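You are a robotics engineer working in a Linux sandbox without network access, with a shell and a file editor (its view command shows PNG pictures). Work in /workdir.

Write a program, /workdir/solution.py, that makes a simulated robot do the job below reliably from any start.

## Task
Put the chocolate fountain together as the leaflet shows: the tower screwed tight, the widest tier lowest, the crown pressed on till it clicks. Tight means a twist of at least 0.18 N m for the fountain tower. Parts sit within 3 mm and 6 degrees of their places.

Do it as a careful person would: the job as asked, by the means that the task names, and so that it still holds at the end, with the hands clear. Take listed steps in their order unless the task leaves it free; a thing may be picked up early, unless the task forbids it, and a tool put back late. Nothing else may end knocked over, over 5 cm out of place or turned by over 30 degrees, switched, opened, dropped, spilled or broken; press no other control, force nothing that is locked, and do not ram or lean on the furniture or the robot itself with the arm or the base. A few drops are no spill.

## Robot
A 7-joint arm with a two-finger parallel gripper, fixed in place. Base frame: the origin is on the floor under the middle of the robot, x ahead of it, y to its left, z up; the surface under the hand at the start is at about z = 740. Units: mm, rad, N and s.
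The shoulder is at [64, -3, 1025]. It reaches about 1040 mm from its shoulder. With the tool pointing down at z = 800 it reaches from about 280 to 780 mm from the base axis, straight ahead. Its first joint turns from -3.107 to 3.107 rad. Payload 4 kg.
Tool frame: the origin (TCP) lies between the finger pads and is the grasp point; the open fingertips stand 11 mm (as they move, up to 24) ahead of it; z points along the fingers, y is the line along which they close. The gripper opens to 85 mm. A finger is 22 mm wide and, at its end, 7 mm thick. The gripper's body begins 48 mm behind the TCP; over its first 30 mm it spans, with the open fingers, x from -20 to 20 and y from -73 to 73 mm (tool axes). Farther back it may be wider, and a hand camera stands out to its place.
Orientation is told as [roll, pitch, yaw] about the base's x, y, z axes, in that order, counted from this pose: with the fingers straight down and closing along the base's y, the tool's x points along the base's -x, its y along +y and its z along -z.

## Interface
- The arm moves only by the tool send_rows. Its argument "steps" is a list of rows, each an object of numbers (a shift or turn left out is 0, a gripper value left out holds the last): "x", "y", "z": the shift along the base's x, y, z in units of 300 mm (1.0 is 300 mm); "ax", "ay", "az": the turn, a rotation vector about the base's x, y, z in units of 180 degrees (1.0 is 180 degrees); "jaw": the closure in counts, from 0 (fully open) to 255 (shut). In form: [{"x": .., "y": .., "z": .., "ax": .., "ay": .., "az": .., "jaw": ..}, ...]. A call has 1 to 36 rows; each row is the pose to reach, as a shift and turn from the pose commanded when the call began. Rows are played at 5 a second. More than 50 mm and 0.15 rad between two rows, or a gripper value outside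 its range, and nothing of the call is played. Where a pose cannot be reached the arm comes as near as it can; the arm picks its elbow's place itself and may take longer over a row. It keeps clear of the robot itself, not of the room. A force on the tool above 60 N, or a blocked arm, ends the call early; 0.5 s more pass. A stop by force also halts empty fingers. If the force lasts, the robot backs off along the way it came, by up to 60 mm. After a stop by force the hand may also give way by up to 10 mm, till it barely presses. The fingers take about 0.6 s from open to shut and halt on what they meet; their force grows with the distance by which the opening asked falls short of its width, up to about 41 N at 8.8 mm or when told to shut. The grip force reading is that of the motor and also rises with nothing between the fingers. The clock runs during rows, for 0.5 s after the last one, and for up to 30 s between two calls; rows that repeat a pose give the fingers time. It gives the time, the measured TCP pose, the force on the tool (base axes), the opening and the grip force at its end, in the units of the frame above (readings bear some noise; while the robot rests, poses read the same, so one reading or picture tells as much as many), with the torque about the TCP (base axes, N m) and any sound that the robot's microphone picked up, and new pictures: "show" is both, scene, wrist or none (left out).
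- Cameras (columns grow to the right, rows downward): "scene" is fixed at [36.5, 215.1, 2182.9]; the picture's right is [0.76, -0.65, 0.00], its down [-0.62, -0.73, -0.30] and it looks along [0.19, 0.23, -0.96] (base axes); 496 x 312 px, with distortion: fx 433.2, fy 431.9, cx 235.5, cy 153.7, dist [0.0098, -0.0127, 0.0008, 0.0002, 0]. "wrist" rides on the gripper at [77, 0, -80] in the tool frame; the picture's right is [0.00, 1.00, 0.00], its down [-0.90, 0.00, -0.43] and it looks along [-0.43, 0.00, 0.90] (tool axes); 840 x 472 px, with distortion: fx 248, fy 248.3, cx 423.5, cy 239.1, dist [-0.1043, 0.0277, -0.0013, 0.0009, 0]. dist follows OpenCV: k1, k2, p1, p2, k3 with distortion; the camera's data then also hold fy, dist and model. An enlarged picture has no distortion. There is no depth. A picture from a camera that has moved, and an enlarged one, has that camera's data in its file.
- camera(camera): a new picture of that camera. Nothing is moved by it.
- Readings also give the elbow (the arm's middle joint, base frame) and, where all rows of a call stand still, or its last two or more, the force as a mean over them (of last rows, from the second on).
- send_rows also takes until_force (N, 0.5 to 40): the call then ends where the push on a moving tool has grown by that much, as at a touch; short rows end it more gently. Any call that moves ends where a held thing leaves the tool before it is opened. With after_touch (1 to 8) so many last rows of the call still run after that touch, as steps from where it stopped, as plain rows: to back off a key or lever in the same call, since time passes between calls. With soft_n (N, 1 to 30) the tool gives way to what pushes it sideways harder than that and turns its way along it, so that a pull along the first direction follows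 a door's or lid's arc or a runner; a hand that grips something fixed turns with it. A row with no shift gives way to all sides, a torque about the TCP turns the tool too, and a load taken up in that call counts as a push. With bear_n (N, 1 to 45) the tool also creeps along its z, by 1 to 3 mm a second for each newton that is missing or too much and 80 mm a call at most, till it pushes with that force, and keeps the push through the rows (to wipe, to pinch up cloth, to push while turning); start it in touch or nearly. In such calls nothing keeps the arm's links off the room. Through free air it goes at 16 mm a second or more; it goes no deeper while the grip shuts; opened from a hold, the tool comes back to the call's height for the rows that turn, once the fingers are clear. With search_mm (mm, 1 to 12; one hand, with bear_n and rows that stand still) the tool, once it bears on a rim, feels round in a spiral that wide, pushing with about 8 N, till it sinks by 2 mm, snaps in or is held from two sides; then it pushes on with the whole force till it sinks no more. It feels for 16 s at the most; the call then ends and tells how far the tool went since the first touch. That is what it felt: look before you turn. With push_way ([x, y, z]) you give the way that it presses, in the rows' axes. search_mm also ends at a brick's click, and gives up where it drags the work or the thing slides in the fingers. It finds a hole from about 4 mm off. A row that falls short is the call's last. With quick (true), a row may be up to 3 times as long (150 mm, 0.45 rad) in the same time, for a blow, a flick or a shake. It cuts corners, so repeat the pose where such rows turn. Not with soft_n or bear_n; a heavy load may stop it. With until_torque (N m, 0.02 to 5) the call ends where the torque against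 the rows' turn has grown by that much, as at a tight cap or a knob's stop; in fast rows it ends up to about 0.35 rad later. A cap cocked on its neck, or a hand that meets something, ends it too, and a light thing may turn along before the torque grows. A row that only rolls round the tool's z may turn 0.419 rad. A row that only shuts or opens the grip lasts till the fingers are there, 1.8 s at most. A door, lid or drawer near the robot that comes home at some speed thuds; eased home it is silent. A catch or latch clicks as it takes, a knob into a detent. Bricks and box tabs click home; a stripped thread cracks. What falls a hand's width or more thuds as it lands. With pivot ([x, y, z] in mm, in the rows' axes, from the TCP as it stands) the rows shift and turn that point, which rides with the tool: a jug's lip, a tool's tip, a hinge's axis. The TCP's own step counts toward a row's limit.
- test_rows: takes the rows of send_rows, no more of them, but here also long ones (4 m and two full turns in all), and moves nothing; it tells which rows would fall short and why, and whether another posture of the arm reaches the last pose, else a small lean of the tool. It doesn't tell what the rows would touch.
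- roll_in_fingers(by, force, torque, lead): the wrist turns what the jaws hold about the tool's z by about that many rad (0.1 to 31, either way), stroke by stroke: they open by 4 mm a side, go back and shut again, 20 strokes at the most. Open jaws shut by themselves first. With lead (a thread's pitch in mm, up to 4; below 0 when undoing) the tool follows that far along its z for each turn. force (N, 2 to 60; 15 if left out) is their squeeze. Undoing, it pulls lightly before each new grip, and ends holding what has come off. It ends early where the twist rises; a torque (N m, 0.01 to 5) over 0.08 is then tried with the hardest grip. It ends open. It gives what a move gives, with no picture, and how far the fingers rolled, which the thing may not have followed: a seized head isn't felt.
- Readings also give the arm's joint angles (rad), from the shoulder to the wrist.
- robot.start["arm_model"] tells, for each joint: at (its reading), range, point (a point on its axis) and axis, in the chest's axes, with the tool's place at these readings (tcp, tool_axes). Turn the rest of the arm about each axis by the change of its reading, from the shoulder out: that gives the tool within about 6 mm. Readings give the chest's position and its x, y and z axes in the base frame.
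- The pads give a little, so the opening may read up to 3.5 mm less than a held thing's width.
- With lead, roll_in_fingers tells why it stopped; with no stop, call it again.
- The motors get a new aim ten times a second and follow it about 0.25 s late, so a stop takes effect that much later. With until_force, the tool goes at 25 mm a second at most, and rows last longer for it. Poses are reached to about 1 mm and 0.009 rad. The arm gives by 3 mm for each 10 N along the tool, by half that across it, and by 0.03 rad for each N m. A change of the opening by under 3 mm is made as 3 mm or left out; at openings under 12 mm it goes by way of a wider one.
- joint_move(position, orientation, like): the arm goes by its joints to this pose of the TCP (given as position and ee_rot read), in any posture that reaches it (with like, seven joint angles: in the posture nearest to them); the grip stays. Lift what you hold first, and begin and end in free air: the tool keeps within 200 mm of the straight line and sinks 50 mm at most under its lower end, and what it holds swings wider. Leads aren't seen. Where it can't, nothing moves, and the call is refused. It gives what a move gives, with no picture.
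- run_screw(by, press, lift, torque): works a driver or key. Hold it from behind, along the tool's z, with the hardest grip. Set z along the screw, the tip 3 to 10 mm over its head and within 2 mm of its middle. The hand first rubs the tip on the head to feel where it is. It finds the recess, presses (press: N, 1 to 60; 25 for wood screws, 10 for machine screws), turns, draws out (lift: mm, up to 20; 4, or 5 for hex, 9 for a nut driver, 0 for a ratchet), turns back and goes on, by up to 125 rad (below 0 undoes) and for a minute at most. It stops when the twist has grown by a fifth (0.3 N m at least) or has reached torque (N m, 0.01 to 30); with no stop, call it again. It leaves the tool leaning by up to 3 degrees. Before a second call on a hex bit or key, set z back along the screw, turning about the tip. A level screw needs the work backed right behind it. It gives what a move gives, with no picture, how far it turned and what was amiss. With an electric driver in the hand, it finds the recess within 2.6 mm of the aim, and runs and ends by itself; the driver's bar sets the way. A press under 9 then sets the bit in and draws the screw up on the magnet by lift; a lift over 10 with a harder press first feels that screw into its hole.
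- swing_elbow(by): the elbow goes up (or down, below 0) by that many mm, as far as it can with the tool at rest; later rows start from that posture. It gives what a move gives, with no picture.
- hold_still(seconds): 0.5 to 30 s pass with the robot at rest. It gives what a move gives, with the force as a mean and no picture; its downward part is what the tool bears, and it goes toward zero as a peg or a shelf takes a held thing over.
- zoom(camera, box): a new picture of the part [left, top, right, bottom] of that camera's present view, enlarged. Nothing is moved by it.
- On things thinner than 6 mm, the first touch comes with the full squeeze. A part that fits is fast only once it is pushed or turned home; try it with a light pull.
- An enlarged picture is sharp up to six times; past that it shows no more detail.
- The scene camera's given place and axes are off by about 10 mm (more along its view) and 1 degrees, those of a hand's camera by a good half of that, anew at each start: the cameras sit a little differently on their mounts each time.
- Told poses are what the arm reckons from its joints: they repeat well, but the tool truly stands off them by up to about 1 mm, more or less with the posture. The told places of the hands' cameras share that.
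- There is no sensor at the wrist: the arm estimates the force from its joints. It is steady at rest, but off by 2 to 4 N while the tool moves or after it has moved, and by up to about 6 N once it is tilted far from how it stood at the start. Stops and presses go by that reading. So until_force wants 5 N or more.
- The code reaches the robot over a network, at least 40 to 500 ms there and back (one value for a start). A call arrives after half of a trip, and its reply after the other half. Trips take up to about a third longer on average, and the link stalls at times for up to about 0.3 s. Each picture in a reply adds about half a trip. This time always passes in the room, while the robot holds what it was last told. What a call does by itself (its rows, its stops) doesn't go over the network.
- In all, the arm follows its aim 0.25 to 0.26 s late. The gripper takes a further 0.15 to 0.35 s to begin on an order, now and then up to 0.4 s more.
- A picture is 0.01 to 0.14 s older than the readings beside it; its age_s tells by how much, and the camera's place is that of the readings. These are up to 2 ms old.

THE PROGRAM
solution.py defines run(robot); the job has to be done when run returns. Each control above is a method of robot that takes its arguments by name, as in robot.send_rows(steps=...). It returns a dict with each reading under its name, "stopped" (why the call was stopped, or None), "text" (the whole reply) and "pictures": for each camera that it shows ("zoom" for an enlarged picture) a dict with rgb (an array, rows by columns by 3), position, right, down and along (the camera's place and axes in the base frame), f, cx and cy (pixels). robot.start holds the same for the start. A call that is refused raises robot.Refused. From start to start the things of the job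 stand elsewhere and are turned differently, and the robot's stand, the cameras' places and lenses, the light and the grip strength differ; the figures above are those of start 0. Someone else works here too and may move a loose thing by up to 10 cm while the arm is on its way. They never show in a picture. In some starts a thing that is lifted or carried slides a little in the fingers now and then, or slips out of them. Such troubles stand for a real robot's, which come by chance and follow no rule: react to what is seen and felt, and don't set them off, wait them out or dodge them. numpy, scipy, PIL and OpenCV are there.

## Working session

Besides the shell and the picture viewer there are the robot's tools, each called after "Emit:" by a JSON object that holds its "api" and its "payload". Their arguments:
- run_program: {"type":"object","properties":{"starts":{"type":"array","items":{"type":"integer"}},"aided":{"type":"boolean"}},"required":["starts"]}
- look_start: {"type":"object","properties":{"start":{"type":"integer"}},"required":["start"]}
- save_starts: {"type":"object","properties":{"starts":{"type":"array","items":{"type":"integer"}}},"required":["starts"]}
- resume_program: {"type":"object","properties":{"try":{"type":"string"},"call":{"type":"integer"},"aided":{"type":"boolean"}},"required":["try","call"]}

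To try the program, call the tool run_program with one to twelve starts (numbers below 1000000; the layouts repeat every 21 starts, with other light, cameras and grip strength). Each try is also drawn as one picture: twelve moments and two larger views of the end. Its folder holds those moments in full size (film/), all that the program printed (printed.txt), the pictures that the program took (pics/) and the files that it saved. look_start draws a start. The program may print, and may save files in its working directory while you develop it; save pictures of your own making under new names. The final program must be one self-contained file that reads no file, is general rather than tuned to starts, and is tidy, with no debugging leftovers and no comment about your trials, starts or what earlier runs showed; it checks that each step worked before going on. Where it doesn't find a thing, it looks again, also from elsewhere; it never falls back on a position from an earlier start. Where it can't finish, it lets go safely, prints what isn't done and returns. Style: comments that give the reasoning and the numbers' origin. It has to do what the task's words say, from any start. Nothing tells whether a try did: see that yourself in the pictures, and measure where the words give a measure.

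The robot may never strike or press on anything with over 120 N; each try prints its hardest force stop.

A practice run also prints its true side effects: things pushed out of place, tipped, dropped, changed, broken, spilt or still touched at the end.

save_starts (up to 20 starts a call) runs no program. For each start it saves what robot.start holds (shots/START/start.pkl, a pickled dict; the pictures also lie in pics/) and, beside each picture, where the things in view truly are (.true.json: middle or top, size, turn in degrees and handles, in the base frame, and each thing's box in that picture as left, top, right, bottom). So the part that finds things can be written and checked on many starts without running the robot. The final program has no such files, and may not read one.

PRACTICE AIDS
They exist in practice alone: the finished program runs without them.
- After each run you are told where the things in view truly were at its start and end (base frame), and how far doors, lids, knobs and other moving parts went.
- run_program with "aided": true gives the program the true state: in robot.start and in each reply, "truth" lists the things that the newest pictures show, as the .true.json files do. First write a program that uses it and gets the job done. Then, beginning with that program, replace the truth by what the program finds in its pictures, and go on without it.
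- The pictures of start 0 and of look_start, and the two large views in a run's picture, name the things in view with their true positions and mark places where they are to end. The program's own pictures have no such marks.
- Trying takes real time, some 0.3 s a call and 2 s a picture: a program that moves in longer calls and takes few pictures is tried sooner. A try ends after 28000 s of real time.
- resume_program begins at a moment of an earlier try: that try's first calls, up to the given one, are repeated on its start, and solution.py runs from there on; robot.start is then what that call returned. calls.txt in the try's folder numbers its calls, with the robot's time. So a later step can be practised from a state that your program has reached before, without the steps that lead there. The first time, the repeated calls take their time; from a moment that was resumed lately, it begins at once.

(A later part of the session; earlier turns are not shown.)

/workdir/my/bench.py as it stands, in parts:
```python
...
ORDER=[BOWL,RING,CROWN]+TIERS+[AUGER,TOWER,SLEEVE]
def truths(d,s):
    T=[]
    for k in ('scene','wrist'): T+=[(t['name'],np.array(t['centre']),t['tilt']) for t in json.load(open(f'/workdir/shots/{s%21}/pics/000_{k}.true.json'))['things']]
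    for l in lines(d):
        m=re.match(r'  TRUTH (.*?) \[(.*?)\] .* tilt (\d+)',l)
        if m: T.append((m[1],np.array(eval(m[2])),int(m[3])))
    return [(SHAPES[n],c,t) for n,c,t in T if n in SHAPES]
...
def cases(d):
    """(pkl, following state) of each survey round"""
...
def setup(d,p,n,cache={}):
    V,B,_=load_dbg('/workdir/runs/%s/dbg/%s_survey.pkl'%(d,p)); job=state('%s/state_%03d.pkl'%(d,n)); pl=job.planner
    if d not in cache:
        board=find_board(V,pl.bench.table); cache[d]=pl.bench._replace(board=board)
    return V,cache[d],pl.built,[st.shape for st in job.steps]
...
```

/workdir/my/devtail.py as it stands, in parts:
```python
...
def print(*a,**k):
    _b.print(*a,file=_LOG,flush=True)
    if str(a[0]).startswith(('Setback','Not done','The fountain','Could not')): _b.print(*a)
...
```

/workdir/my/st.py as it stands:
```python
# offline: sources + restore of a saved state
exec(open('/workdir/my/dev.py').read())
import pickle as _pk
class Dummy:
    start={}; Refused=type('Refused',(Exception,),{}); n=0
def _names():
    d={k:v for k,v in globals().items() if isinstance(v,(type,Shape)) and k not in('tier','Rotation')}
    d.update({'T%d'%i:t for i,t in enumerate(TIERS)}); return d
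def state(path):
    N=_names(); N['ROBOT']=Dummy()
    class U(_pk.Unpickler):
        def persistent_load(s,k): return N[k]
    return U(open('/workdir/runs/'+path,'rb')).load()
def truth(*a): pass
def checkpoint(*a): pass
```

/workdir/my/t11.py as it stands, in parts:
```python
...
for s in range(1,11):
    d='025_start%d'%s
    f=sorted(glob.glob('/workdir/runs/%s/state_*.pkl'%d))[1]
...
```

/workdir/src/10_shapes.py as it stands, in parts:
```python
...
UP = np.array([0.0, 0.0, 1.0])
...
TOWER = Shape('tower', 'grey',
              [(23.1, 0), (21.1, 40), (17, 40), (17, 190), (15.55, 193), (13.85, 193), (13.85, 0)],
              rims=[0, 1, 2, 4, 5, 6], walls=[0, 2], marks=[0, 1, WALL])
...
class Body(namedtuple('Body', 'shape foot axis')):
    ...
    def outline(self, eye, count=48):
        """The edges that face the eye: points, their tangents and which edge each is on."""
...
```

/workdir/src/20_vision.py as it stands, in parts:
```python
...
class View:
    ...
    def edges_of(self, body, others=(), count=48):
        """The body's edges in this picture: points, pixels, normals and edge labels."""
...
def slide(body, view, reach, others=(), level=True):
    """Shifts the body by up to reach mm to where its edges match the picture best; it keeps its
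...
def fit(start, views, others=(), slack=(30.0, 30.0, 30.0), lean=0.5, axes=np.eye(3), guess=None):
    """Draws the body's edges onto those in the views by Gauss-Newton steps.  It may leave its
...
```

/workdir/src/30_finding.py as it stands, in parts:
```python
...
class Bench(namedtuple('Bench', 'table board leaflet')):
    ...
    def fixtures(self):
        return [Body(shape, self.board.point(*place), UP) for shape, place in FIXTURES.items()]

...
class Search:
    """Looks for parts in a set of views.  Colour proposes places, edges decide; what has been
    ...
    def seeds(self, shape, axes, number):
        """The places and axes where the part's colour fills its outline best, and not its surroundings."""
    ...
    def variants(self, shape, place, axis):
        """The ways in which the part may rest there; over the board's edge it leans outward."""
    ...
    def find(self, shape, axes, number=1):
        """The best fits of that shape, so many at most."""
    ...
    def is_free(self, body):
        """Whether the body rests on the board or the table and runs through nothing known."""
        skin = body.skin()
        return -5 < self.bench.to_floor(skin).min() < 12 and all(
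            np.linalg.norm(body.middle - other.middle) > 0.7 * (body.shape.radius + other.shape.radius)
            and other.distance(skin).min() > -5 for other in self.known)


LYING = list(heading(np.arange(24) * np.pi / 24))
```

View /workdir/my/m.png

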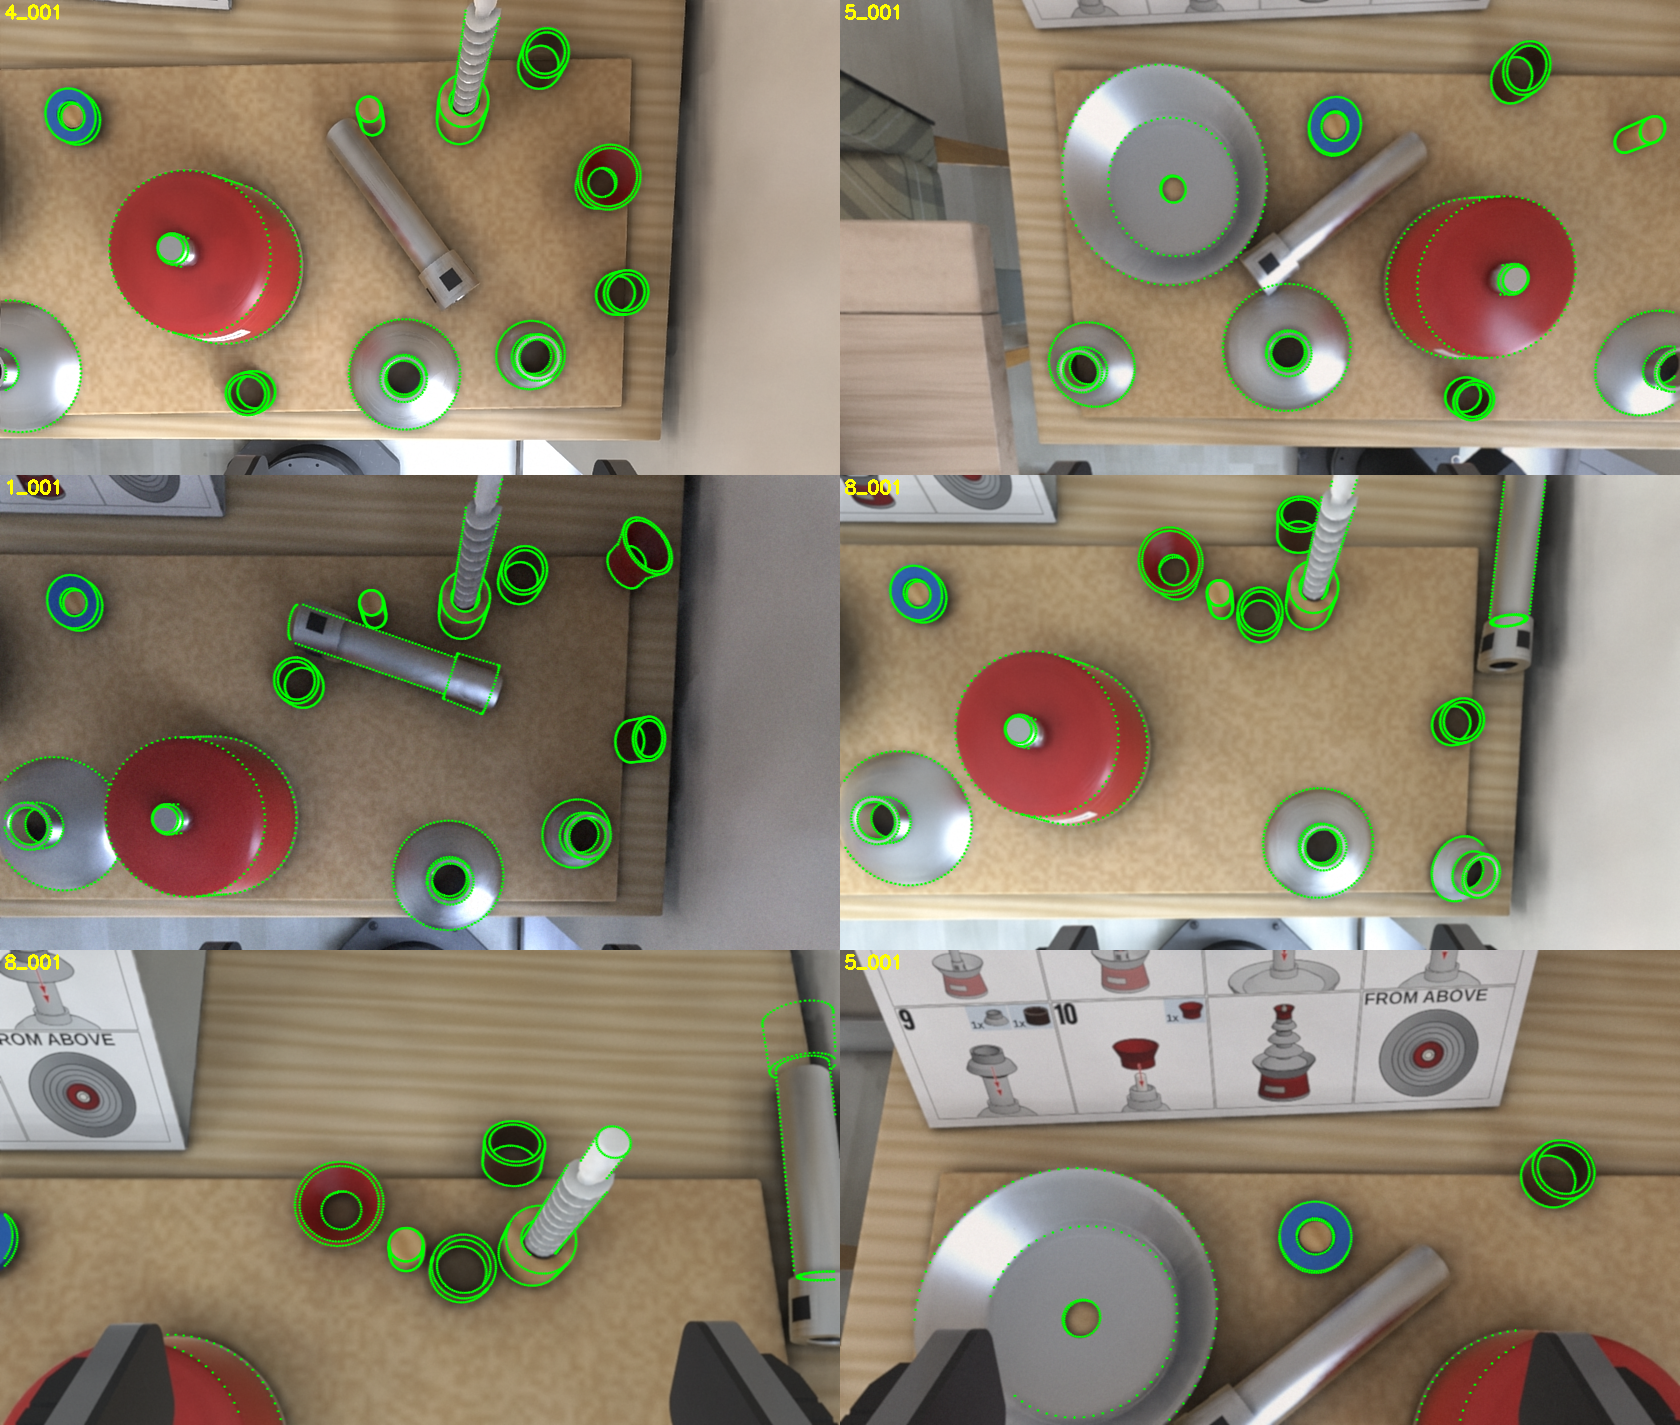

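```bash
cd /workdir && cat > my/t13.py <<'EOF'
exec(open('/workdir/my/bench.py').read())
for s,p in ((4,'001'),(5,'001'),(1,'001'),(8,'001'),(2,'023')):
    d='025_start%d'%s; C=cases(d); setup(d,*C[0]); V,bench,built,wanted=setup(d,*[c for c in C if c[0]==p][0])
    S=Search(V,bench,built+bench.fixtures()[:2])
    for sh in ORDER[:-2]:
        if sh in wanted: S.find(sh,[UP],1)
    T=[c for sh,c,t in truths(d,s) if sh is TOWER][0]; print('start',s,T)
    for place,axis in S.seeds(TOWER,LYING+[UP],7):
        tries=[]
        for body in S.variants(TOWER,place,axis):
            slid=[slide(body,view,20,S.known) for view in V if len(view.edges_of(body,S.known)[0])>0.5*len(body.outline(view.eye)[0])]
            tries+=sorted(slid,key=lambda t:-t[0])[:1]
        tries.sort(key=lambda t:-t[0])
        fs=[fit(b,V,S.known,(10,10,3),0.1) for _,b in tries[:2]]
        print('  ',(place-T)[:2],np.degrees(np.arctan2(axis[1],axis[0])).round(),[('%.2f'%t[0],'%.2f'%f.match,(f.body.middle-T).round(),np.degrees(np.arctan2(f.body.axis[1],f.body.axis[0])).round().item(),S.is_free(f.body)) for t,f in zip(tries,fs)])
EOF
python3 my/t13.py | sed 's/array//g; s/np.//g' | cut -c1-170
```

```text
start 4 [575. 214. 772.]
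   [  35.18 -158.35] 0.0 [('0.30', '0.27', ([  40., -160.,   75.]), 120.0, True)]
   [-266.34   63.3 ] 0.0 [('0.28', '0.18', ([-261.,   61.,   76.]), 167.0, True)]
   [-253.85  -65.17] 150.0 [('0.35', '0.32', ([-245.,  -49.,   -5.]), 155.0, True), ('0.32', '0.31', ([-245.,  -47.,    1.]), 155.0, True)]
   [ -92.69 -200.54] 135.0 [('0.22', '0.44', ([ -95., -188.,   -4.]), -46.0, True), ('0.21', '0.38', ([ -99., -182.,   -1.]), -48.0, True)]
   [-223.76  -84.36] 0.0 [('0.19', '0.22', ([-214., -101.,   -3.]), 175.0, True), ('0.17', '0.27', ([-220., -105.,    3.]), 175.0, False_)]
   [ -78.15 -185.39] 128.0 [('0.27', '0.41', ([ -58., -176.,   10.]), 127.0, True), ('0.25', '0.35', ([ -57., -176.,    9.]), 132.0, True)]
   [ -67.65 -214.89] 135.0 [('0.22', '0.40', ([ -67., -216.,   -0.]), -46.0, True), ('0.20', '0.35', ([ -64., -215.,   10.]), -48.0, True)]
start 5 [189. 559. 772.]
   [  64.4  -257.04] 0.0 [('0.30', '0.16', ([  61., -256.,   76.]), -132.0, True)]
   [217.72 -93.59] 0.0 [('0.28', '0.13', ([ 213., -100.,   77.]), -17.0, True)]
   [ 292.15 -336.07] 0.0 [('0.26', '0.17', ([ 294., -335.,   76.]), 31.0, True)]
   [-64.5   20.05] 68.0 [('0.24', '0.17', ([-77.,   3.,  12.]), 64.0, True), ('0.23', '0.22', ([-77.,   3.,  11.]), -116.0, True)]
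   [-74.38  -9.66] 68.0 [('0.34', '0.24', ([-73., -28.,   5.]), -106.0, False), ('0.31', '0.22', ([-74., -28.,   3.]), -108.0, False)]
   [-54.63  59.65] 75.0 [('0.32', '0.19', ([-51.,  77.,  12.]), 74.0, False), ('0.31', '0.30', ([-59.,  80.,   9.]), 79.0, False)]
   [ 93.92 -19.43] 0.0 [('0.29', '0.23', ([ 83., -12.,  76.]), -102.0, True)]
start 1 [454. 448. 772.]
   [  32.66 -176.37] 0.0 [('0.26', '0.29', ([  32., -176.,   77.]), -75.0, True)]
   [-80.16 -12.32] 0.0 [('0.22', '0.20', ([-82., -10.,  76.]), -140.0, True)]
   [-0.85  6.99] 112.0 [('0.63', '0.48', ([ 0., -4.,  4.]), 116.0, True), ('0.62', '0.45', ([ 1., -7.,  4.]), 113.0, True)]
   [ 65.26 288.72] 23.0 [('0.36', '0.25', ([ 44., 277.,  -2.]), -157.0, True), ('0.35', '0.30', ([ 53., 279.,  -7.]), -155.0, True)]
   [-5.64 31.76] 112.0 [('0.46', '0.47', ([-4.,  1.,  7.]), 117.0, False_), ('0.39', '0.50', ([-4.,  6.,  1.]), 117.0, True)]
   [ 58.36 -23.08] 0.0 [('0.35', '0.34', ([ 73., -15.,  76.]), -132.0, False)]
   [ 23.56 -47.61] 120.0 [('0.50', '0.59', ([ 17., -36.,   0.]), 117.0, False_), ('0.49', '0.61', ([ 17., -36.,  -0.]), 117.0, False_)]
start 8 [734. 303. 760.]
   [-220.03  -40.9 ] 0.0 [('0.27', '0.19', ([-217.,  -37.,   88.]), 160.0, True)]
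   [ 17.54 -11.03] 23.0 [('0.42', '0.29', ([ 10., -20.,   9.]), -152.0, True), ('0.40', '0.32', ([ 11., -13.,  11.]), 27.0, True)]
   [-210.24  107.6 ] 0.0 [('0.29', '0.27', ([-214.,  133.,   88.]), -129.0, True)]
   [42.27 13.73] 38.0 [('0.47', '0.52', ([31., 29.,  5.]), -138.0, True), ('0.46', '0.56', ([24., 25.,  8.]), -142.0, False_)]
   [-12.15 -20.96] 53.0 [('0.44', '0.44', ([-11.,  -3.,  10.]), 49.0, False_), ('0.40', '0.32', ([-6.,  0., 12.]), 53.0, True)]
   [-195.41  142.26] 0.0 [('0.32', '0.24', ([-192.,  134.,   91.]), -172.0, True)]
   [-31.92 -60.57] 82.0 [('0.19', '0.16', ([-39., -69.,  14.]), -101.0, True), ('0.19', '0.15', ([-31., -36.,  16.]), 78.0, True)]
start 2 [360. 587. 772.]
   [-94.97 433.58] 68.0 [('0.22', '0.30', ([-109.,  454.,   -1.]), -114.0, True), ('0.21', '0.22', ([-94., 414.,  -1.]), 72.0, True)]
   [-124.59  453.5 ] 98.0 [('0.26', '0.31', ([-113.,  428.,   -8.]), -78.0, True), ('0.20', '0.23', ([-133.,  481.,   -2.]), -86.0, True)]
   [-100.02  408.85] 60.0 [('0.31', '0.36', ([-88., 392.,  -7.]), -121.0, True), ('0.30', '0.41', ([-92., 390.,  -9.]), -117.0, False_)]
   [-388.44   83.34] 0.0 [('0.33', '0.23', ([-385.,   60.,   75.]), 64.0, True)]
   [-144.51  423.88] 23.0 [('0.11', '0.16', ([-127.,  445.,   -1.]), 24.0, True), ('0.11', '0.15', ([-137.,  392.,   -9.]), -154.0, True)]
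   [-105.16  364.32] 98.0 [('0.23', '0.22', ([-125.,  362.,   -1.]), -87.0, True), ('0.22', '0.30', ([-114.,  387.,  -12.]), -86.0, True)]
   [-75.26 413.7 ] 38.0 [('0.23', '0.37', ([-81., 441.,  -1.]), -138.0, True), ('0.23', '0.39', ([-83., 448.,  -9.]), -144.0, True)]
```

```bash
cd /workdir && ls && wc -l src/*.py my/*.py && cat src/00*.py src/10_shapes.py
```

```text
my
pics
runs
shots
solution.py
src
start0
   248 src/10_shapes.py
   229 src/20_vision.py
   246 src/30_finding.py
   186 src/40_arm.py
   219 src/50_planning.py
   146 src/60_scout.py
   376 src/70_job.py
    99 my/base.py
    49 my/bench.py
     7 my/build.py
    33 my/collect.py
     9 my/data.py
    45 my/dev.py
    57 my/devtail.py
     7 my/ed.py
    17 my/exp.py
   115 my/geo.py
    17 my/hand.py
    11 my/kin_test.py
    14 my/mont.py
    13 my/montage0.py
    27 my/rect.py
     3 my/res.py
    15 my/st.py
    17 my/t1.py
    11 my/t10.py
    19 my/t11.py
    17 my/t12.py
    15 my/t13.py
    19 my/t2.py
    18 my/t3.py
    13 my/t4.py
    29 my/t5.py
    11 my/t6.py
    12 my/t7.py
     7 my/t8.py
    10 my/t9.py
    20 my/truths.py
     9 my/x1.py
     9 my/x2.py
    11 my/x3.py
    17 my/x4.py
  2452 total
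"""Puts the chocolate fountain together in the leaflet's order.

Every part is a body of revolution, so one model does for all of them: its cross-section.
The wrist camera finds a part by fitting that model to the edges in enlarged pictures, and a
planner picks a grip and a way that keep the hand clear of all else.  Each part is looked at
just before it is gripped, measured again in the fingers, and checked in its seat.
Units are mm, rad and N; places are in the base frame unless a name says otherwise.
"""
import itertools
from collections import namedtuple

import cv2
import numpy as np
from scipy.optimize import least_squares
from scipy.sparse.csgraph import dijkstra
from scipy.spatial.transform import Rotation

UP = np.array([0.0, 0.0, 1.0])
TABLE_Z = 740.0                     # told with the task
BOARD_Z = TABLE_Z + 12.0            # the parts are laid out on a board 800 x 340 x 12
BOARD_HALF = np.array([400.0, 170.0])
TABLE_HALF = np.array([458.0, 270.0])       # about the table's size, as deep as parts may have rolled
WALL_GAP = 5.0                              # a wall may rise this far beyond the table's end
STAND_OFF = 60.0                            # a part is looked at from this far before it is gripped


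class Trouble(Exception):
    """A step went wrong in a way that a fresh look and another try may mend."""


class NoWay(Trouble):
    """The planner found no safe way to a pose; nothing has moved."""


def unit(v):
    v = np.asarray(v, float)
    return v / np.maximum(np.linalg.norm(v, axis=-1, keepdims=True), 1e-12)


def turn(rotvec):
    return Rotation.from_rotvec(rotvec).as_matrix()


def angle(a, b):
    return float(np.arccos(np.clip(np.dot(a, b), -1, 1)))


def heading(azimuth):
    return np.stack([np.cos(azimuth), np.sin(azimuth), np.zeros_like(azimuth)], -1)


def turn_onto(a, b):
    """The least turn that takes direction a to direction b."""
    n = np.cross(a, b)
    return turn(angle(a, b) * (unit(n) if np.linalg.norm(n) > 1e-9 else across(a)[0]))


def across(axis):
    """Two unit vectors square to the axis and to each other."""
    e = unit(np.cross(axis, [1.0, 0, 0] if abs(axis[0]) < 0.9 else [0, 1.0, 0]))
    return e, np.cross(axis, e)


# ------------------------------------------------------------------------------- the parts

NEAR = 110        # distances to a part are told up to here: the wrist's radius and a margin
WALL = 100


class Shape:
    """A body of revolution.  section: its (radius, height) corners, outside upward;
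    rims: the corners that show as sharp circles; walls: the sides that show an outline; marks: the
    edges (a rim, or WALL + a wall) that tell it from its like, or one of its ends from the other."""

    def __init__(self, name, colour, section, rims, walls, marks=()):
        self.name, self.colour, self.marks = name, colour, marks or rims[:1]
        self.section = np.array(section, float)
        self.rims, self.walls = rims, walls
        self.radius, self.height = self.section.max(0)
        self.size = np.hypot(self.radius, self.height / 2)
        # Signed distance to the section on a 1 mm grid, for clearances.
        r, z = np.meshgrid(np.arange(0, self.radius + NEAR + 1), np.arange(-NEAR, self.height + NEAR + 1), indexing='ij')
        p = np.stack([r, z], -1)[:, :, None]
        a, d = self.section, np.roll(self.section, -1, 0) - self.section
        t = np.clip(((p - a) * d).sum(-1) / (d * d).sum(-1), 0, 1)
        gaps = np.linalg.norm(p - a - t[..., None] * d, axis=-1)
        gaps[..., (a[:, 0] == 0) & (d[:, 0] == 0)] = np.inf       # the axis is no surface
        s = (p[..., 1] + 1e-3 - a[:, 1]) / np.where(d[:, 1] == 0, 1e-9, d[:, 1])
        inside = ((s > 0) & (s <= 1) & (a[:, 0] + s * d[:, 0] > p[..., 0] + 1e-3)).sum(-1) % 2
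        self.field = (gaps.min(-1) * (1 - 2 * inside)).astype(np.float32)


def tier_shape(name, radius, height):
    """A domed skirt under a collar; the bore and the collar are alike on all tiers."""
    neck = height - 14.5
    return Shape(name, 'grey',
                 [(radius, 0), (0.55 * radius + 11, 0.62 * neck), (22.2, neck), (22.2, height), (18.7, height),
                  (17.5, height - 1.3), (17.5, height - 17.3), (21, height - 18), (radius - 2.5, 0)],
                 rims=[0, 2, 3, 5, 6], walls=[2])


# The sections were measured in enlarged pictures of the parts, to about 0.3 mm.
MOTOR = Shape('motor', 'red',
              [(77.5, 0), (77.7, 16), (67.8, 77.8), (60, 82), (12, 85), (12, 105), (10, 108.3), (0, 108.3), (0, 0)],
              rims=[1, 2, 5, 6], walls=[1, 4])
BOWL = Shape('bowl', 'grey', [(66, 0), (92, 42), (89.5, 42), (63.4, 4.2), (12.4, 4), (12.5, 0)],
             rims=[1, 3, 4, 5], walls=[0])
RING = Shape('sealing ring', 'blue', [(24, 0), (24, 6), (14, 6), (12.5, 4.8), (12.5, 1.2), (14, 0)],
             rims=[1, 0, 3, 4], walls=[])
TOWER = Shape('tower', 'grey',
              [(23.1, 0), (21.1, 40), (17, 40), (17, 190), (15.55, 193), (13.85, 193), (13.85, 0)],
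              rims=[0, 1, 2, 4, 5, 6], walls=[0, 2], marks=[0, 1, WALL])
AUGER = Shape('auger', 'grey',
              [(5, 0), (11, 8), (11, 160), (5, 163), (7, 168), (7, 201), (6, 202), (0, 202), (0, 0)],
              rims=[5], walls=[1, 4], marks=[5, WALL + 4])
SLEEVE = Shape('spacer sleeve', 'dark', [(21, 0), (21, 22), (17.5, 22), (17.5, 0)],
               rims=[0, 1, 2, 3], walls=[0], marks=[1, WALL])
CROWN = Shape('crown', 'red',
              [(21.4, 0), (21.4, 12), (29, 28), (26, 28), (13.5, 12.2), (16.8, 12), (16.8, 1.3), (18, 0)],
              rims=[2, 0, 3, 4, 6], walls=[0, 1])
TIERS = [tier_shape('widest tier', 68, 36), tier_shape('wide tier', 57, 34),
         tier_shape('narrow tier', 46, 32), tier_shape('narrowest tier', 35, 30)]
# What is built onto the board: a cup for the auger, a peg, and a stand for the ring.
HOLDER = Shape('holder', None, [(22, 0), (22, 40), (12.5, 40), (12.5, 0)], rims=[0, 1, 2], walls=[0])
PEG = Shape('peg', None, [(11, 0), (11, 30), (0, 30), (0, 0)], rims=[0, 1], walls=[0])
STAND = Shape('stand', None, [(18, 0), (18, 8), (11, 8), (11, 14), (0, 14), (0, 0)], rims=[3], walls=[])
FIXTURES = {HOLDER: (234, 115), PEG: (149, 114), STAND: (-136, 120)}      # in the board's own frame


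class Body(namedtuple('Body', 'shape foot axis')):
    """A shape at a place: foot is the middle of its lower end, axis points to its upper end."""

    def at(self, height):
        return self.foot + height * self.axis

    @property
    def middle(self):
        return self.at(self.shape.height / 2)

    @property
    def top(self):
        return self.at(self.shape.height)

    def moved(self, p, R):
        """From the tool's frame to the base frame, with the tool at (p, R)."""
        return Body(self.shape, p + R @ self.foot, R @ self.axis)

    def seen_from(self, p, R):
        """From the base frame to the frame of a tool at (p, R)."""
        return Body(self.shape, (self.foot - p) @ R, self.axis @ R)

    def lowest(self):
        r, z = self.shape.section.T
        return self.foot[2] + (z * self.axis[2] - r * np.hypot(*self.axis[:2])).min()

    def distance(self, points):
        """Signed distance from the points to the surface, told up to NEAR."""
        d = points - self.foot
        z = d @ self.axis
        r = np.sqrt(np.maximum((d * d).sum(-1) - z * z, 0))
        field = self.shape.field
        return field[np.minimum(r + 0.5, len(field) - 1).astype(int),
                     np.clip(z + NEAR + 0.5, 0, field.shape[1] - 1).astype(int)]

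    def skin(self, spacing=9.0):
        """Points that cover the surface."""
        e, f = across(self.axis)
        points = []
        for a, b in zip(self.shape.section, np.roll(self.shape.section, -1, 0)):
            for r, z in np.linspace(a, b, int(np.linalg.norm(b - a) / spacing) + 1, endpoint=False):
                t = np.linspace(0, 2 * np.pi, int(2 * np.pi * r / spacing) + 1, endpoint=False)
                points.append(self.at(z) + r * (np.outer(np.cos(t), e) + np.outer(np.sin(t), f)))
        return np.vstack(points)

    def hides(self, points, eye):
        """Which points have this body between them and the eye: rays against its cones."""
        o, d = points - self.foot, unit(eye - points)
        oz, dz = (o @ self.axis)[:, None], (d @ self.axis)[:, None]
        r0, z0 = self.shape.section.T
        dr, dh = (np.roll(self.shape.section, -1, 0) - self.shape.section).T
        dh = np.where(dh == 0, 1e-3, dh)
        m, n = r0 + dr / dh * (oz - z0), dr / dh * dz
        a = 1 - dz * dz - n * n
        b = (o * d).sum(1)[:, None] - oz * dz - m * n
        disc = b * b - a * ((o * o).sum(1)[:, None] - oz * oz - m * m)
        hit = np.zeros(a.shape, bool)
        for sign in (-1, 1):
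            t = (sign * np.sqrt(np.maximum(disc, 0)) - b) / np.where(np.abs(a) < 1e-12, 1e-12, a)
            part = (oz + t * dz - z0) / dh
            hit |= (disc > 1e-6) & (t > 1.0) & (part >= 0) & (part <= 1)
        return hit.any(1)

    def outline(self, eye, count=48):
        """The edges that face the eye: points, their tangents and which edge each is on."""
        section, d = self.shape.section, eye - self.foot
        eye_z = d @ self.axis
        eye_r = np.linalg.norm(d - eye_z * self.axis)
        e = unit(d - eye_z * self.axis) if eye_r > 1e-6 else across(self.axis)[0]
        f = np.cross(self.axis, e)
        spacing = 2 * np.pi * max(self.shape.radius, self.shape.height / 4) / count
        points, tangents, lifts, labels = [], [], [], []
        for i in self.shape.rims:
            r, z = section[i]
            t = np.linspace(0, 2 * np.pi, max(int(2 * np.pi * r / spacing), count // 2), endpoint=False)
            out = np.outer(np.cos(t), e) + np.outer(np.sin(t), f)
            points.append(self.at(z) + r * out)
            tangents.append(np.cross(self.axis, out))
            lifts.append(0 * out)
            labels += [i] * len(t)
        for i in self.shape.walls:
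            (r0, z0), (r1, z1) = section[i], section[i + 1]
            cos = (r0 + (r1 - r0) / (z1 - z0) * (eye_z - z0)) / max(eye_r, 1e-6)
            if abs(cos) > 0.97:
                continue
            n = max(int((z1 - z0) / spacing), 3)
            s = (np.arange(n)[:, None] + 0.5) / n
            for sign in (-1, 1):
                out = cos * e + sign * np.sqrt(1 - cos * cos) * f
                a, b = self.at(z0) + r0 * out, self.at(z1) + r1 * out
                points.append(a + s * (b - a))
                tangents.append(np.tile(unit(b - a), (n, 1)))
                lifts.append(np.tile(0.05 * out, (n, 1)))      # lest a wall hide its own outline
                labels += [WALL + i] * n
        points, tangents, lifts = np.vstack(points), np.vstack(tangents), np.vstack(lifts)
        seen = ~self.hides(points + lifts, eye)
        return points[seen], tangents[seen], np.array(labels)[seen]


# -------------------------------------------------------------------------------- the hand

CAMERA_AT = np.array([77.0, 0.0, -80.0])                       # told with the task
CAMERA_AXES = unit([[0, 1, 0], [-0.902, 0, -0.432], [-0.432, 0, 0.902]])   # right, down, along


def tip_ahead(gap):
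    """The fingertips swing on 57 mm links: 11 mm ahead of the TCP when open, 24 when shut."""
    return 11 + 0.93 * (np.sqrt(57.2 ** 2 - (gap / 2 - 4.9) ** 2) - 43.1)


def finger_boxes(gap):
    """(low, high) corners in the tool frame of what the wrist camera sees of the hand."""
    tip, y = tip_ahead(gap), gap / 2
    boxes = [([-20, -42, -100], [20, 42, -54])]
    for x, y0, y1, z0, z1 in ((11, y + 0.5, y + 7, tip - 38, tip - 0.5), (11, y + 0.5, y + 12, tip - 45, tip - 6),
                              (19, y + 2, y + 14, tip - 56, tip - 43), (19, 8 + y / 2, y + 14, tip - 90, tip - 56),
                              (13, y + 8, y + 33, tip - 62, tip - 40), (13, y + 20, y + 44, tip - 95, tip - 54)):
        boxes += [([-x, y0, z0], [x, y1, z1]), ([-x, -y1, z0], [x, -y0, z1])]
    return np.array(boxes, float)cat: 'src/00*.py': No such file or directory
```

```bash
cd /workdir && cat src/20_vision.py
```

```text
# ------------------------------------------------------------------- pictures and fitting

class View:
    """An enlarged picture (these have no distortion).  For the wrist camera it also holds the
    tool's pose and the error of the camera's mount: a shift and a turn in the tool's axes."""

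    def __init__(self, picture, tool=None, gap=85.0, mount=None):
        self.rgb, self.tool, self.gap = picture['rgb'], tool, gap
        self.told_eye = np.array(picture['position'], float)
        self.told_axes = Rotation.from_matrix([picture[k] for k in ('right', 'down', 'along')]).as_matrix()
        self.f, self.centre = picture['f'], np.array([picture['cx'], picture['cy']])
        self.mount = np.zeros(6) if mount is None else mount
        # Logarithms make an edge count alike in light and in shade.
        self.log = cv2.GaussianBlur(np.log(self.rgb.astype(np.float32) + 24), (0, 0), 1.0)
        self.edge_cache = {}
        self.held = None       # a part in the fingers, which hides others

    @classmethod
    def planned(cls, p, R, gap):
        """A blank view, at a third of the size, that tells what the camera would see from a pose."""
        right, down, along = CAMERA_AXES @ R.T
        return cls(dict(rgb=np.zeros((148, 280, 3)), position=p + R @ CAMERA_AT, right=right, down=down, along=along,
                        f=83.0, cx=140.0, cy=74.0), (p, R), gap)

    @property
    def eye(self):
        return self.told_eye if self.tool is None else self.told_eye + self.tool[1] @ self.mount[:3]

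    @property
    def axes(self):
        return self.told_axes if self.tool is None else self.told_axes @ turn(self.tool[1] @ self.mount[3:]).T

    def pixel(self, points):
        c = (points - self.eye) @ self.axes.T
        return self.centre + self.f * c[..., :2] / np.maximum(c[..., 2:], 1.0)

    def ray(self, pixel):
        xy = (np.asarray(pixel, float) - self.centre) / self.f
        return unit(np.concatenate([xy, np.ones_like(xy[..., :1])], -1) @ self.axes)

    def on_level(self, pixel, z):
        ray = self.ray(pixel)
        return self.eye + ray * (z - self.eye[2]) / np.minimum(ray[..., 2:], -0.05)

    def scale(self, point):
        """Pixels per mm at that point."""
        return self.f / max((point - self.eye) @ self.axes[2], 30.0)

    def shows(self, points, border=4):
        """Which points are inside the picture and not behind the fingers."""
        uv = self.pixel(points)
        seen = ((uv > border) & (uv < np.array(self.rgb.shape[1::-1]) - 1 - border)).all(-1)
        seen &= (points - self.eye) @ self.axes[2] > 20
        if self.tool is not None:
            p, R = self.tool
            eye, d = (self.eye - p) @ R, (points - self.eye) @ R
            boxes = finger_boxes(self.gap) + np.array([[-1.5], [1.5]])
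            t = (boxes - eye)[None] / np.where(np.abs(d) < 1e-9, 1e-9, d)[:, None, None]
            near, far = t.min(2).max(-1), t.max(2).min(-1)
            seen &= ~((near < far) & (near < 1) & (far > 0)).any(1)
        return seen

    def edges_of(self, body, others=(), count=48):
        """The body's edges in this picture: points, pixels, normals and edge labels."""
        points, tangents, labels = body.outline(self.eye, count)
        seen = self.shows(points)
        for other in [*others, self.held]:
            if other is not None and seen.any():
                seen[seen] = ~other.hides(points[seen], self.eye)
        points, tangents = points[seen], tangents[seen]
        uv = self.pixel(points)
        t = unit(self.pixel(points + 0.1 * tangents) - uv)
        return points, uv, t[:, ::-1] * [-1, 1], labels[seen]

    def find_steps(self, uv, normals, reach):
        """Offset and strength of the best colour step along each normal, within reach pixels."""
        s = np.arange(-reach - 1, reach + 2)
        line = uv[:, None] + normals[:, None] * s[:, None]
        aside = normals[:, None, ::-1] * [-1, 1]
        colour = sum(cv2.remap(self.log, (line + k * aside).astype(np.float32), None, cv2.INTER_LINEAR,
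                               borderMode=cv2.BORDER_REPLICATE) for k in (-2, 0, 2)) / 3
        step = np.linalg.norm(colour[:, 2:] - colour[:, :-2], axis=2)
        a, b, c = step[:, :-2], step[:, 1:-1], step[:, 2:]
        merit = np.sqrt(b) * ((b >= a) & (b >= c)) * np.exp(-0.5 * (s[2:-2] / (0.6 * reach)) ** 2)
        i, j = np.arange(len(uv)), merit.argmax(1)
        a, b, c = a[i, j], b[i, j], c[i, j]
        offset = s[2:-2][j] + np.clip(0.5 * (a - c) / np.minimum(a - 2 * b + c, -1e-6), -1, 1)
        return offset, np.where(merit[i, j] > 0, b, 0)

    def edge_maps(self, shrink):
        """For eight directions: how much more the colour changes across than along."""
        if shrink not in self.edge_cache:
            small = cv2.resize(self.log, None, fx=1 / shrink, fy=1 / shrink, interpolation=cv2.INTER_AREA)
            gx, gy = cv2.Sobel(small, -1, 1, 0) / 4, cv2.Sobel(small, -1, 0, 1) / 4
            rise = [np.linalg.norm(gx * np.cos(t) + gy * np.sin(t), axis=2) for t in np.arange(8) * np.pi / 8]
            maps = [np.maximum(rise[k] - rise[(k + 4) % 8], 0) for k in range(8)]
            self.edge_cache[shrink] = np.array([cv2.GaussianBlur(m / (m + 0.15), (0, 0), 0.7) for m in maps],
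                                               np.float32)
        return self.edge_cache[shrink]


def slide(body, view, reach, others=(), level=True):
    """Shifts the body by up to reach mm to where its edges match the picture best; it keeps its
    height if level, else its distance.  Gives the match (0..1) and the shifted body."""
    scale = view.scale(body.middle)
    shrink = int(np.clip(round(scale * max(0.8, body.shape.size / 70)), 1, 8))
    maps = view.edge_maps(shrink)
    _, uv, normals, _ = view.edges_of(body, others)
    if len(uv) < 12:
        return 0.0, body
    n = int(reach * scale / shrink) + 1
    bins = np.round(np.arctan2(normals[:, 1], normals[:, 0]) * 8 / np.pi).astype(int) % 8
    total = np.zeros((2 * n + 1, 2 * n + 1), np.float32)
    for (x, y), k in zip(np.round((uv + 0.5) / shrink - 0.5).astype(int), bins):
        x0, y0 = max(x - n, 0), max(y - n, 0)
        patch = maps[k, y0:y + n + 1, x0:x + n + 1]
        total[y0 - y + n:y0 - y + n + patch.shape[0], x0 - x + n:x0 - x + n + patch.shape[1]] += patch
    y, x = np.unravel_index(total.argmax(), total.shape)
    pixel = view.pixel(body.middle) + shrink * np.array([x - n, y - n])
    middle = (view.on_level(pixel, body.middle[2]) if level
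              else view.eye + view.ray(pixel) * np.linalg.norm(body.middle - view.eye))
    return float(total.max()) / len(uv), body._replace(foot=body.foot + middle - body.middle)


POSE_JITTER, AIM_JITTER = 0.4, 0.002     # mm and rad; poses are told to about 1 mm at worst
# match: the share of the body's edges that was found; marks: that of its marks alone;
# weight: the inverse covariance of its place and lean.
Fit = namedtuple('Fit', 'body match marks weight')


def fit(start, views, others=(), slack=(30.0, 30.0, 30.0), lean=0.5, axes=np.eye(3), guess=None):
    """Draws the body's edges onto those in the views by Gauss-Newton steps.  It may leave its
    place by about slack (mm, along the columns of axes) and its axis by about lean (rad)."""
    body = guess or start
    prior = np.zeros((6, 6))
    prior[:3, :3] = axes @ np.diag(1 / np.square(slack)) @ axes.T
    prior[3:, 3:] = axes @ np.diag(np.ones(3) / np.square(lean)) @ axes.T
    jitter = [np.zeros(2) for _ in views]      # pixels: the arm's told pose is a little off in each view
    for within in (3.0, 3.0, 1.8, 1.8, 1.2, 1.0, 0.8, 0.8, 0.8):      # mm
        weight, pull, found, follow = np.zeros((6, 6)), np.zeros(6), [], {}
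        for k, view in enumerate(views):
            points, uv, normals, labels = view.edges_of(body, others, 72)
            if len(uv) < 8:
                continue
            scale = view.scale(body.middle)
            pixels = max(int(within * scale), 2) + 1
            offset, strength = view.find_steps(uv + jitter[k], normals, pixels)
            c = (points - view.eye) @ view.axes.T
            grad = view.f / c[:, 2:] * np.c_[normals, -(normals * c[:, :2]).sum(1) / c[:, 2]] @ view.axes
            J = np.c_[grad, np.cross(points - body.middle, grad)]
            # An edge point is good to about a pixel, and neighbours share their errors.
            w = 0.3 * strength / (strength + 0.1) / (1 + (offset / (0.3 * pixels)) ** 2) / max(1, scale / 4) ** 2
            weight += J.T @ (J * w[:, None])
            pull += J.T @ (w * offset)
            if len(views) > 1:
                stiff = 1 / ((POSE_JITTER * scale) ** 2 + (AIM_JITTER * view.f) ** 2)
                mixed = J.T @ (normals * w[:, None])
                give = np.linalg.inv(normals.T @ (normals * w[:, None]) + stiff * np.eye(2))
                own = normals.T @ (w * offset) - stiff * jitter[k]
                weight -= mixed @ give @ mixed.T
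                pull -= mixed @ give @ own
                follow[k] = give @ own, give @ mixed.T
            tolerance = max(1.0, 0.4 * scale)
            found.append((np.clip(strength / 0.06 - 0.3, 0, 1) * np.exp(-0.5 * (offset / tolerance) ** 2), labels))
        if not found:
            return Fit(start, 0.0, 0.0, weight)
        drift = np.r_[body.middle - start.middle, np.cross(start.axis, body.axis)]
        spin = np.r_[0, 0, 0, body.axis]                        # turning about the axis shows nothing
        step = np.linalg.solve(weight + prior + 1e9 * np.outer(spin, spin), pull - prior @ drift)
        for k, (own, shared) in follow.items():
            jitter[k] += own - shared @ step
        axis = turn(step[3:]) @ body.axis
        body = Body(body.shape, body.middle + step[:3] - axis * body.shape.height / 2, axis)
    found, labels = np.hstack(found)
    marks = np.isin(labels, body.shape.marks)
    return Fit(body, found.mean(), found[marks].sum() / max(marks.sum(), 1), weight)


def best_fit(start, views, others, slack, lean, axes=np.eye(3), tries=16):
    """Gleams on steel and edges that run side by side can catch a fit; so it is begun from several
    poses, drawn round the expected one and round the best so far."""
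    draw = np.random.default_rng(0).standard_normal

    def merit(seen):
        drift = np.r_[(seen.body.middle - start.middle) @ axes / slack, np.cross(start.axis, seen.body.axis) @ axes / lean]
        return seen.match - 0.01 * drift @ drift

    best = fit(start, views, others, slack, lean, axes)
    for k in range(tries):
        if best.match > 0.9:
            break
        base, spread = (best.body, 0.5) if k % 2 else (start, min(k / 4, 1))
        axis = turn(spread * axes @ (draw(3) * lean)) @ base.axis
        guess = Body(base.shape, base.middle + spread * axes @ (draw(3) * slack) - axis * base.shape.height / 2, axis)
        guess = slide(guess, views[k // 2 % len(views)], 2 * max(slack), others, level=False)[1]
        best = max(best, fit(start, views, others, slack, lean, axes, guess), key=merit)
    return best


def calibrate(motor, views):
    """Finds the error of the wrist camera's mount from views of the motor out of several
    directions: with the right mount they all put it at one place on the board.  Sets the mount,
    which the views share, and gives the motor and by how much the views still disagree."""
    mount, misfit = views[0].mount, np.inf
    for reach in (25, 8, 2):
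        sightings = []
        for view in views:
            tries = [slide(motor._replace(foot=motor.foot + d * view.axes[2]), view, reach, level=False)
                     for d in np.linspace(-reach, reach, 9)]
            seen = fit(max(tries, key=lambda t: t[0])[1], [view], lean=0.01)
            if seen.match > 0.5:
                spread = np.linalg.inv(seen.weight[:3, :3] + 1e-3 * np.eye(3)) + 0.3 ** 2 * np.eye(3)
                sightings.append((view, view.axes @ (seen.body.middle - view.eye),
                                  np.linalg.cholesky(np.linalg.inv(view.axes @ spread @ view.axes.T)).T))
        if len(sightings) < (2 if reach > 2 else 4):
            return motor, np.inf

        def errors(x):
            mount[:] = x[:6]
            middle = np.r_[x[6:], motor.middle[2]]
            return np.concatenate([w @ (view.axes @ (middle - view.eye) - c) for view, c, w in sightings]
                                  + [x[:3] / 8, x[3:6] / 0.012])       # the told errors of the mount

        x = least_squares(errors, np.r_[mount, motor.foot[:2]], x_scale=[1, 1, 1, .003, .003, .003, 1, 1]).x
        misfit = np.abs(errors(x)[:-6]).max()
        motor = motor._replace(foot=np.r_[x[6:], motor.foot[2]])
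    return motor, misfit
```

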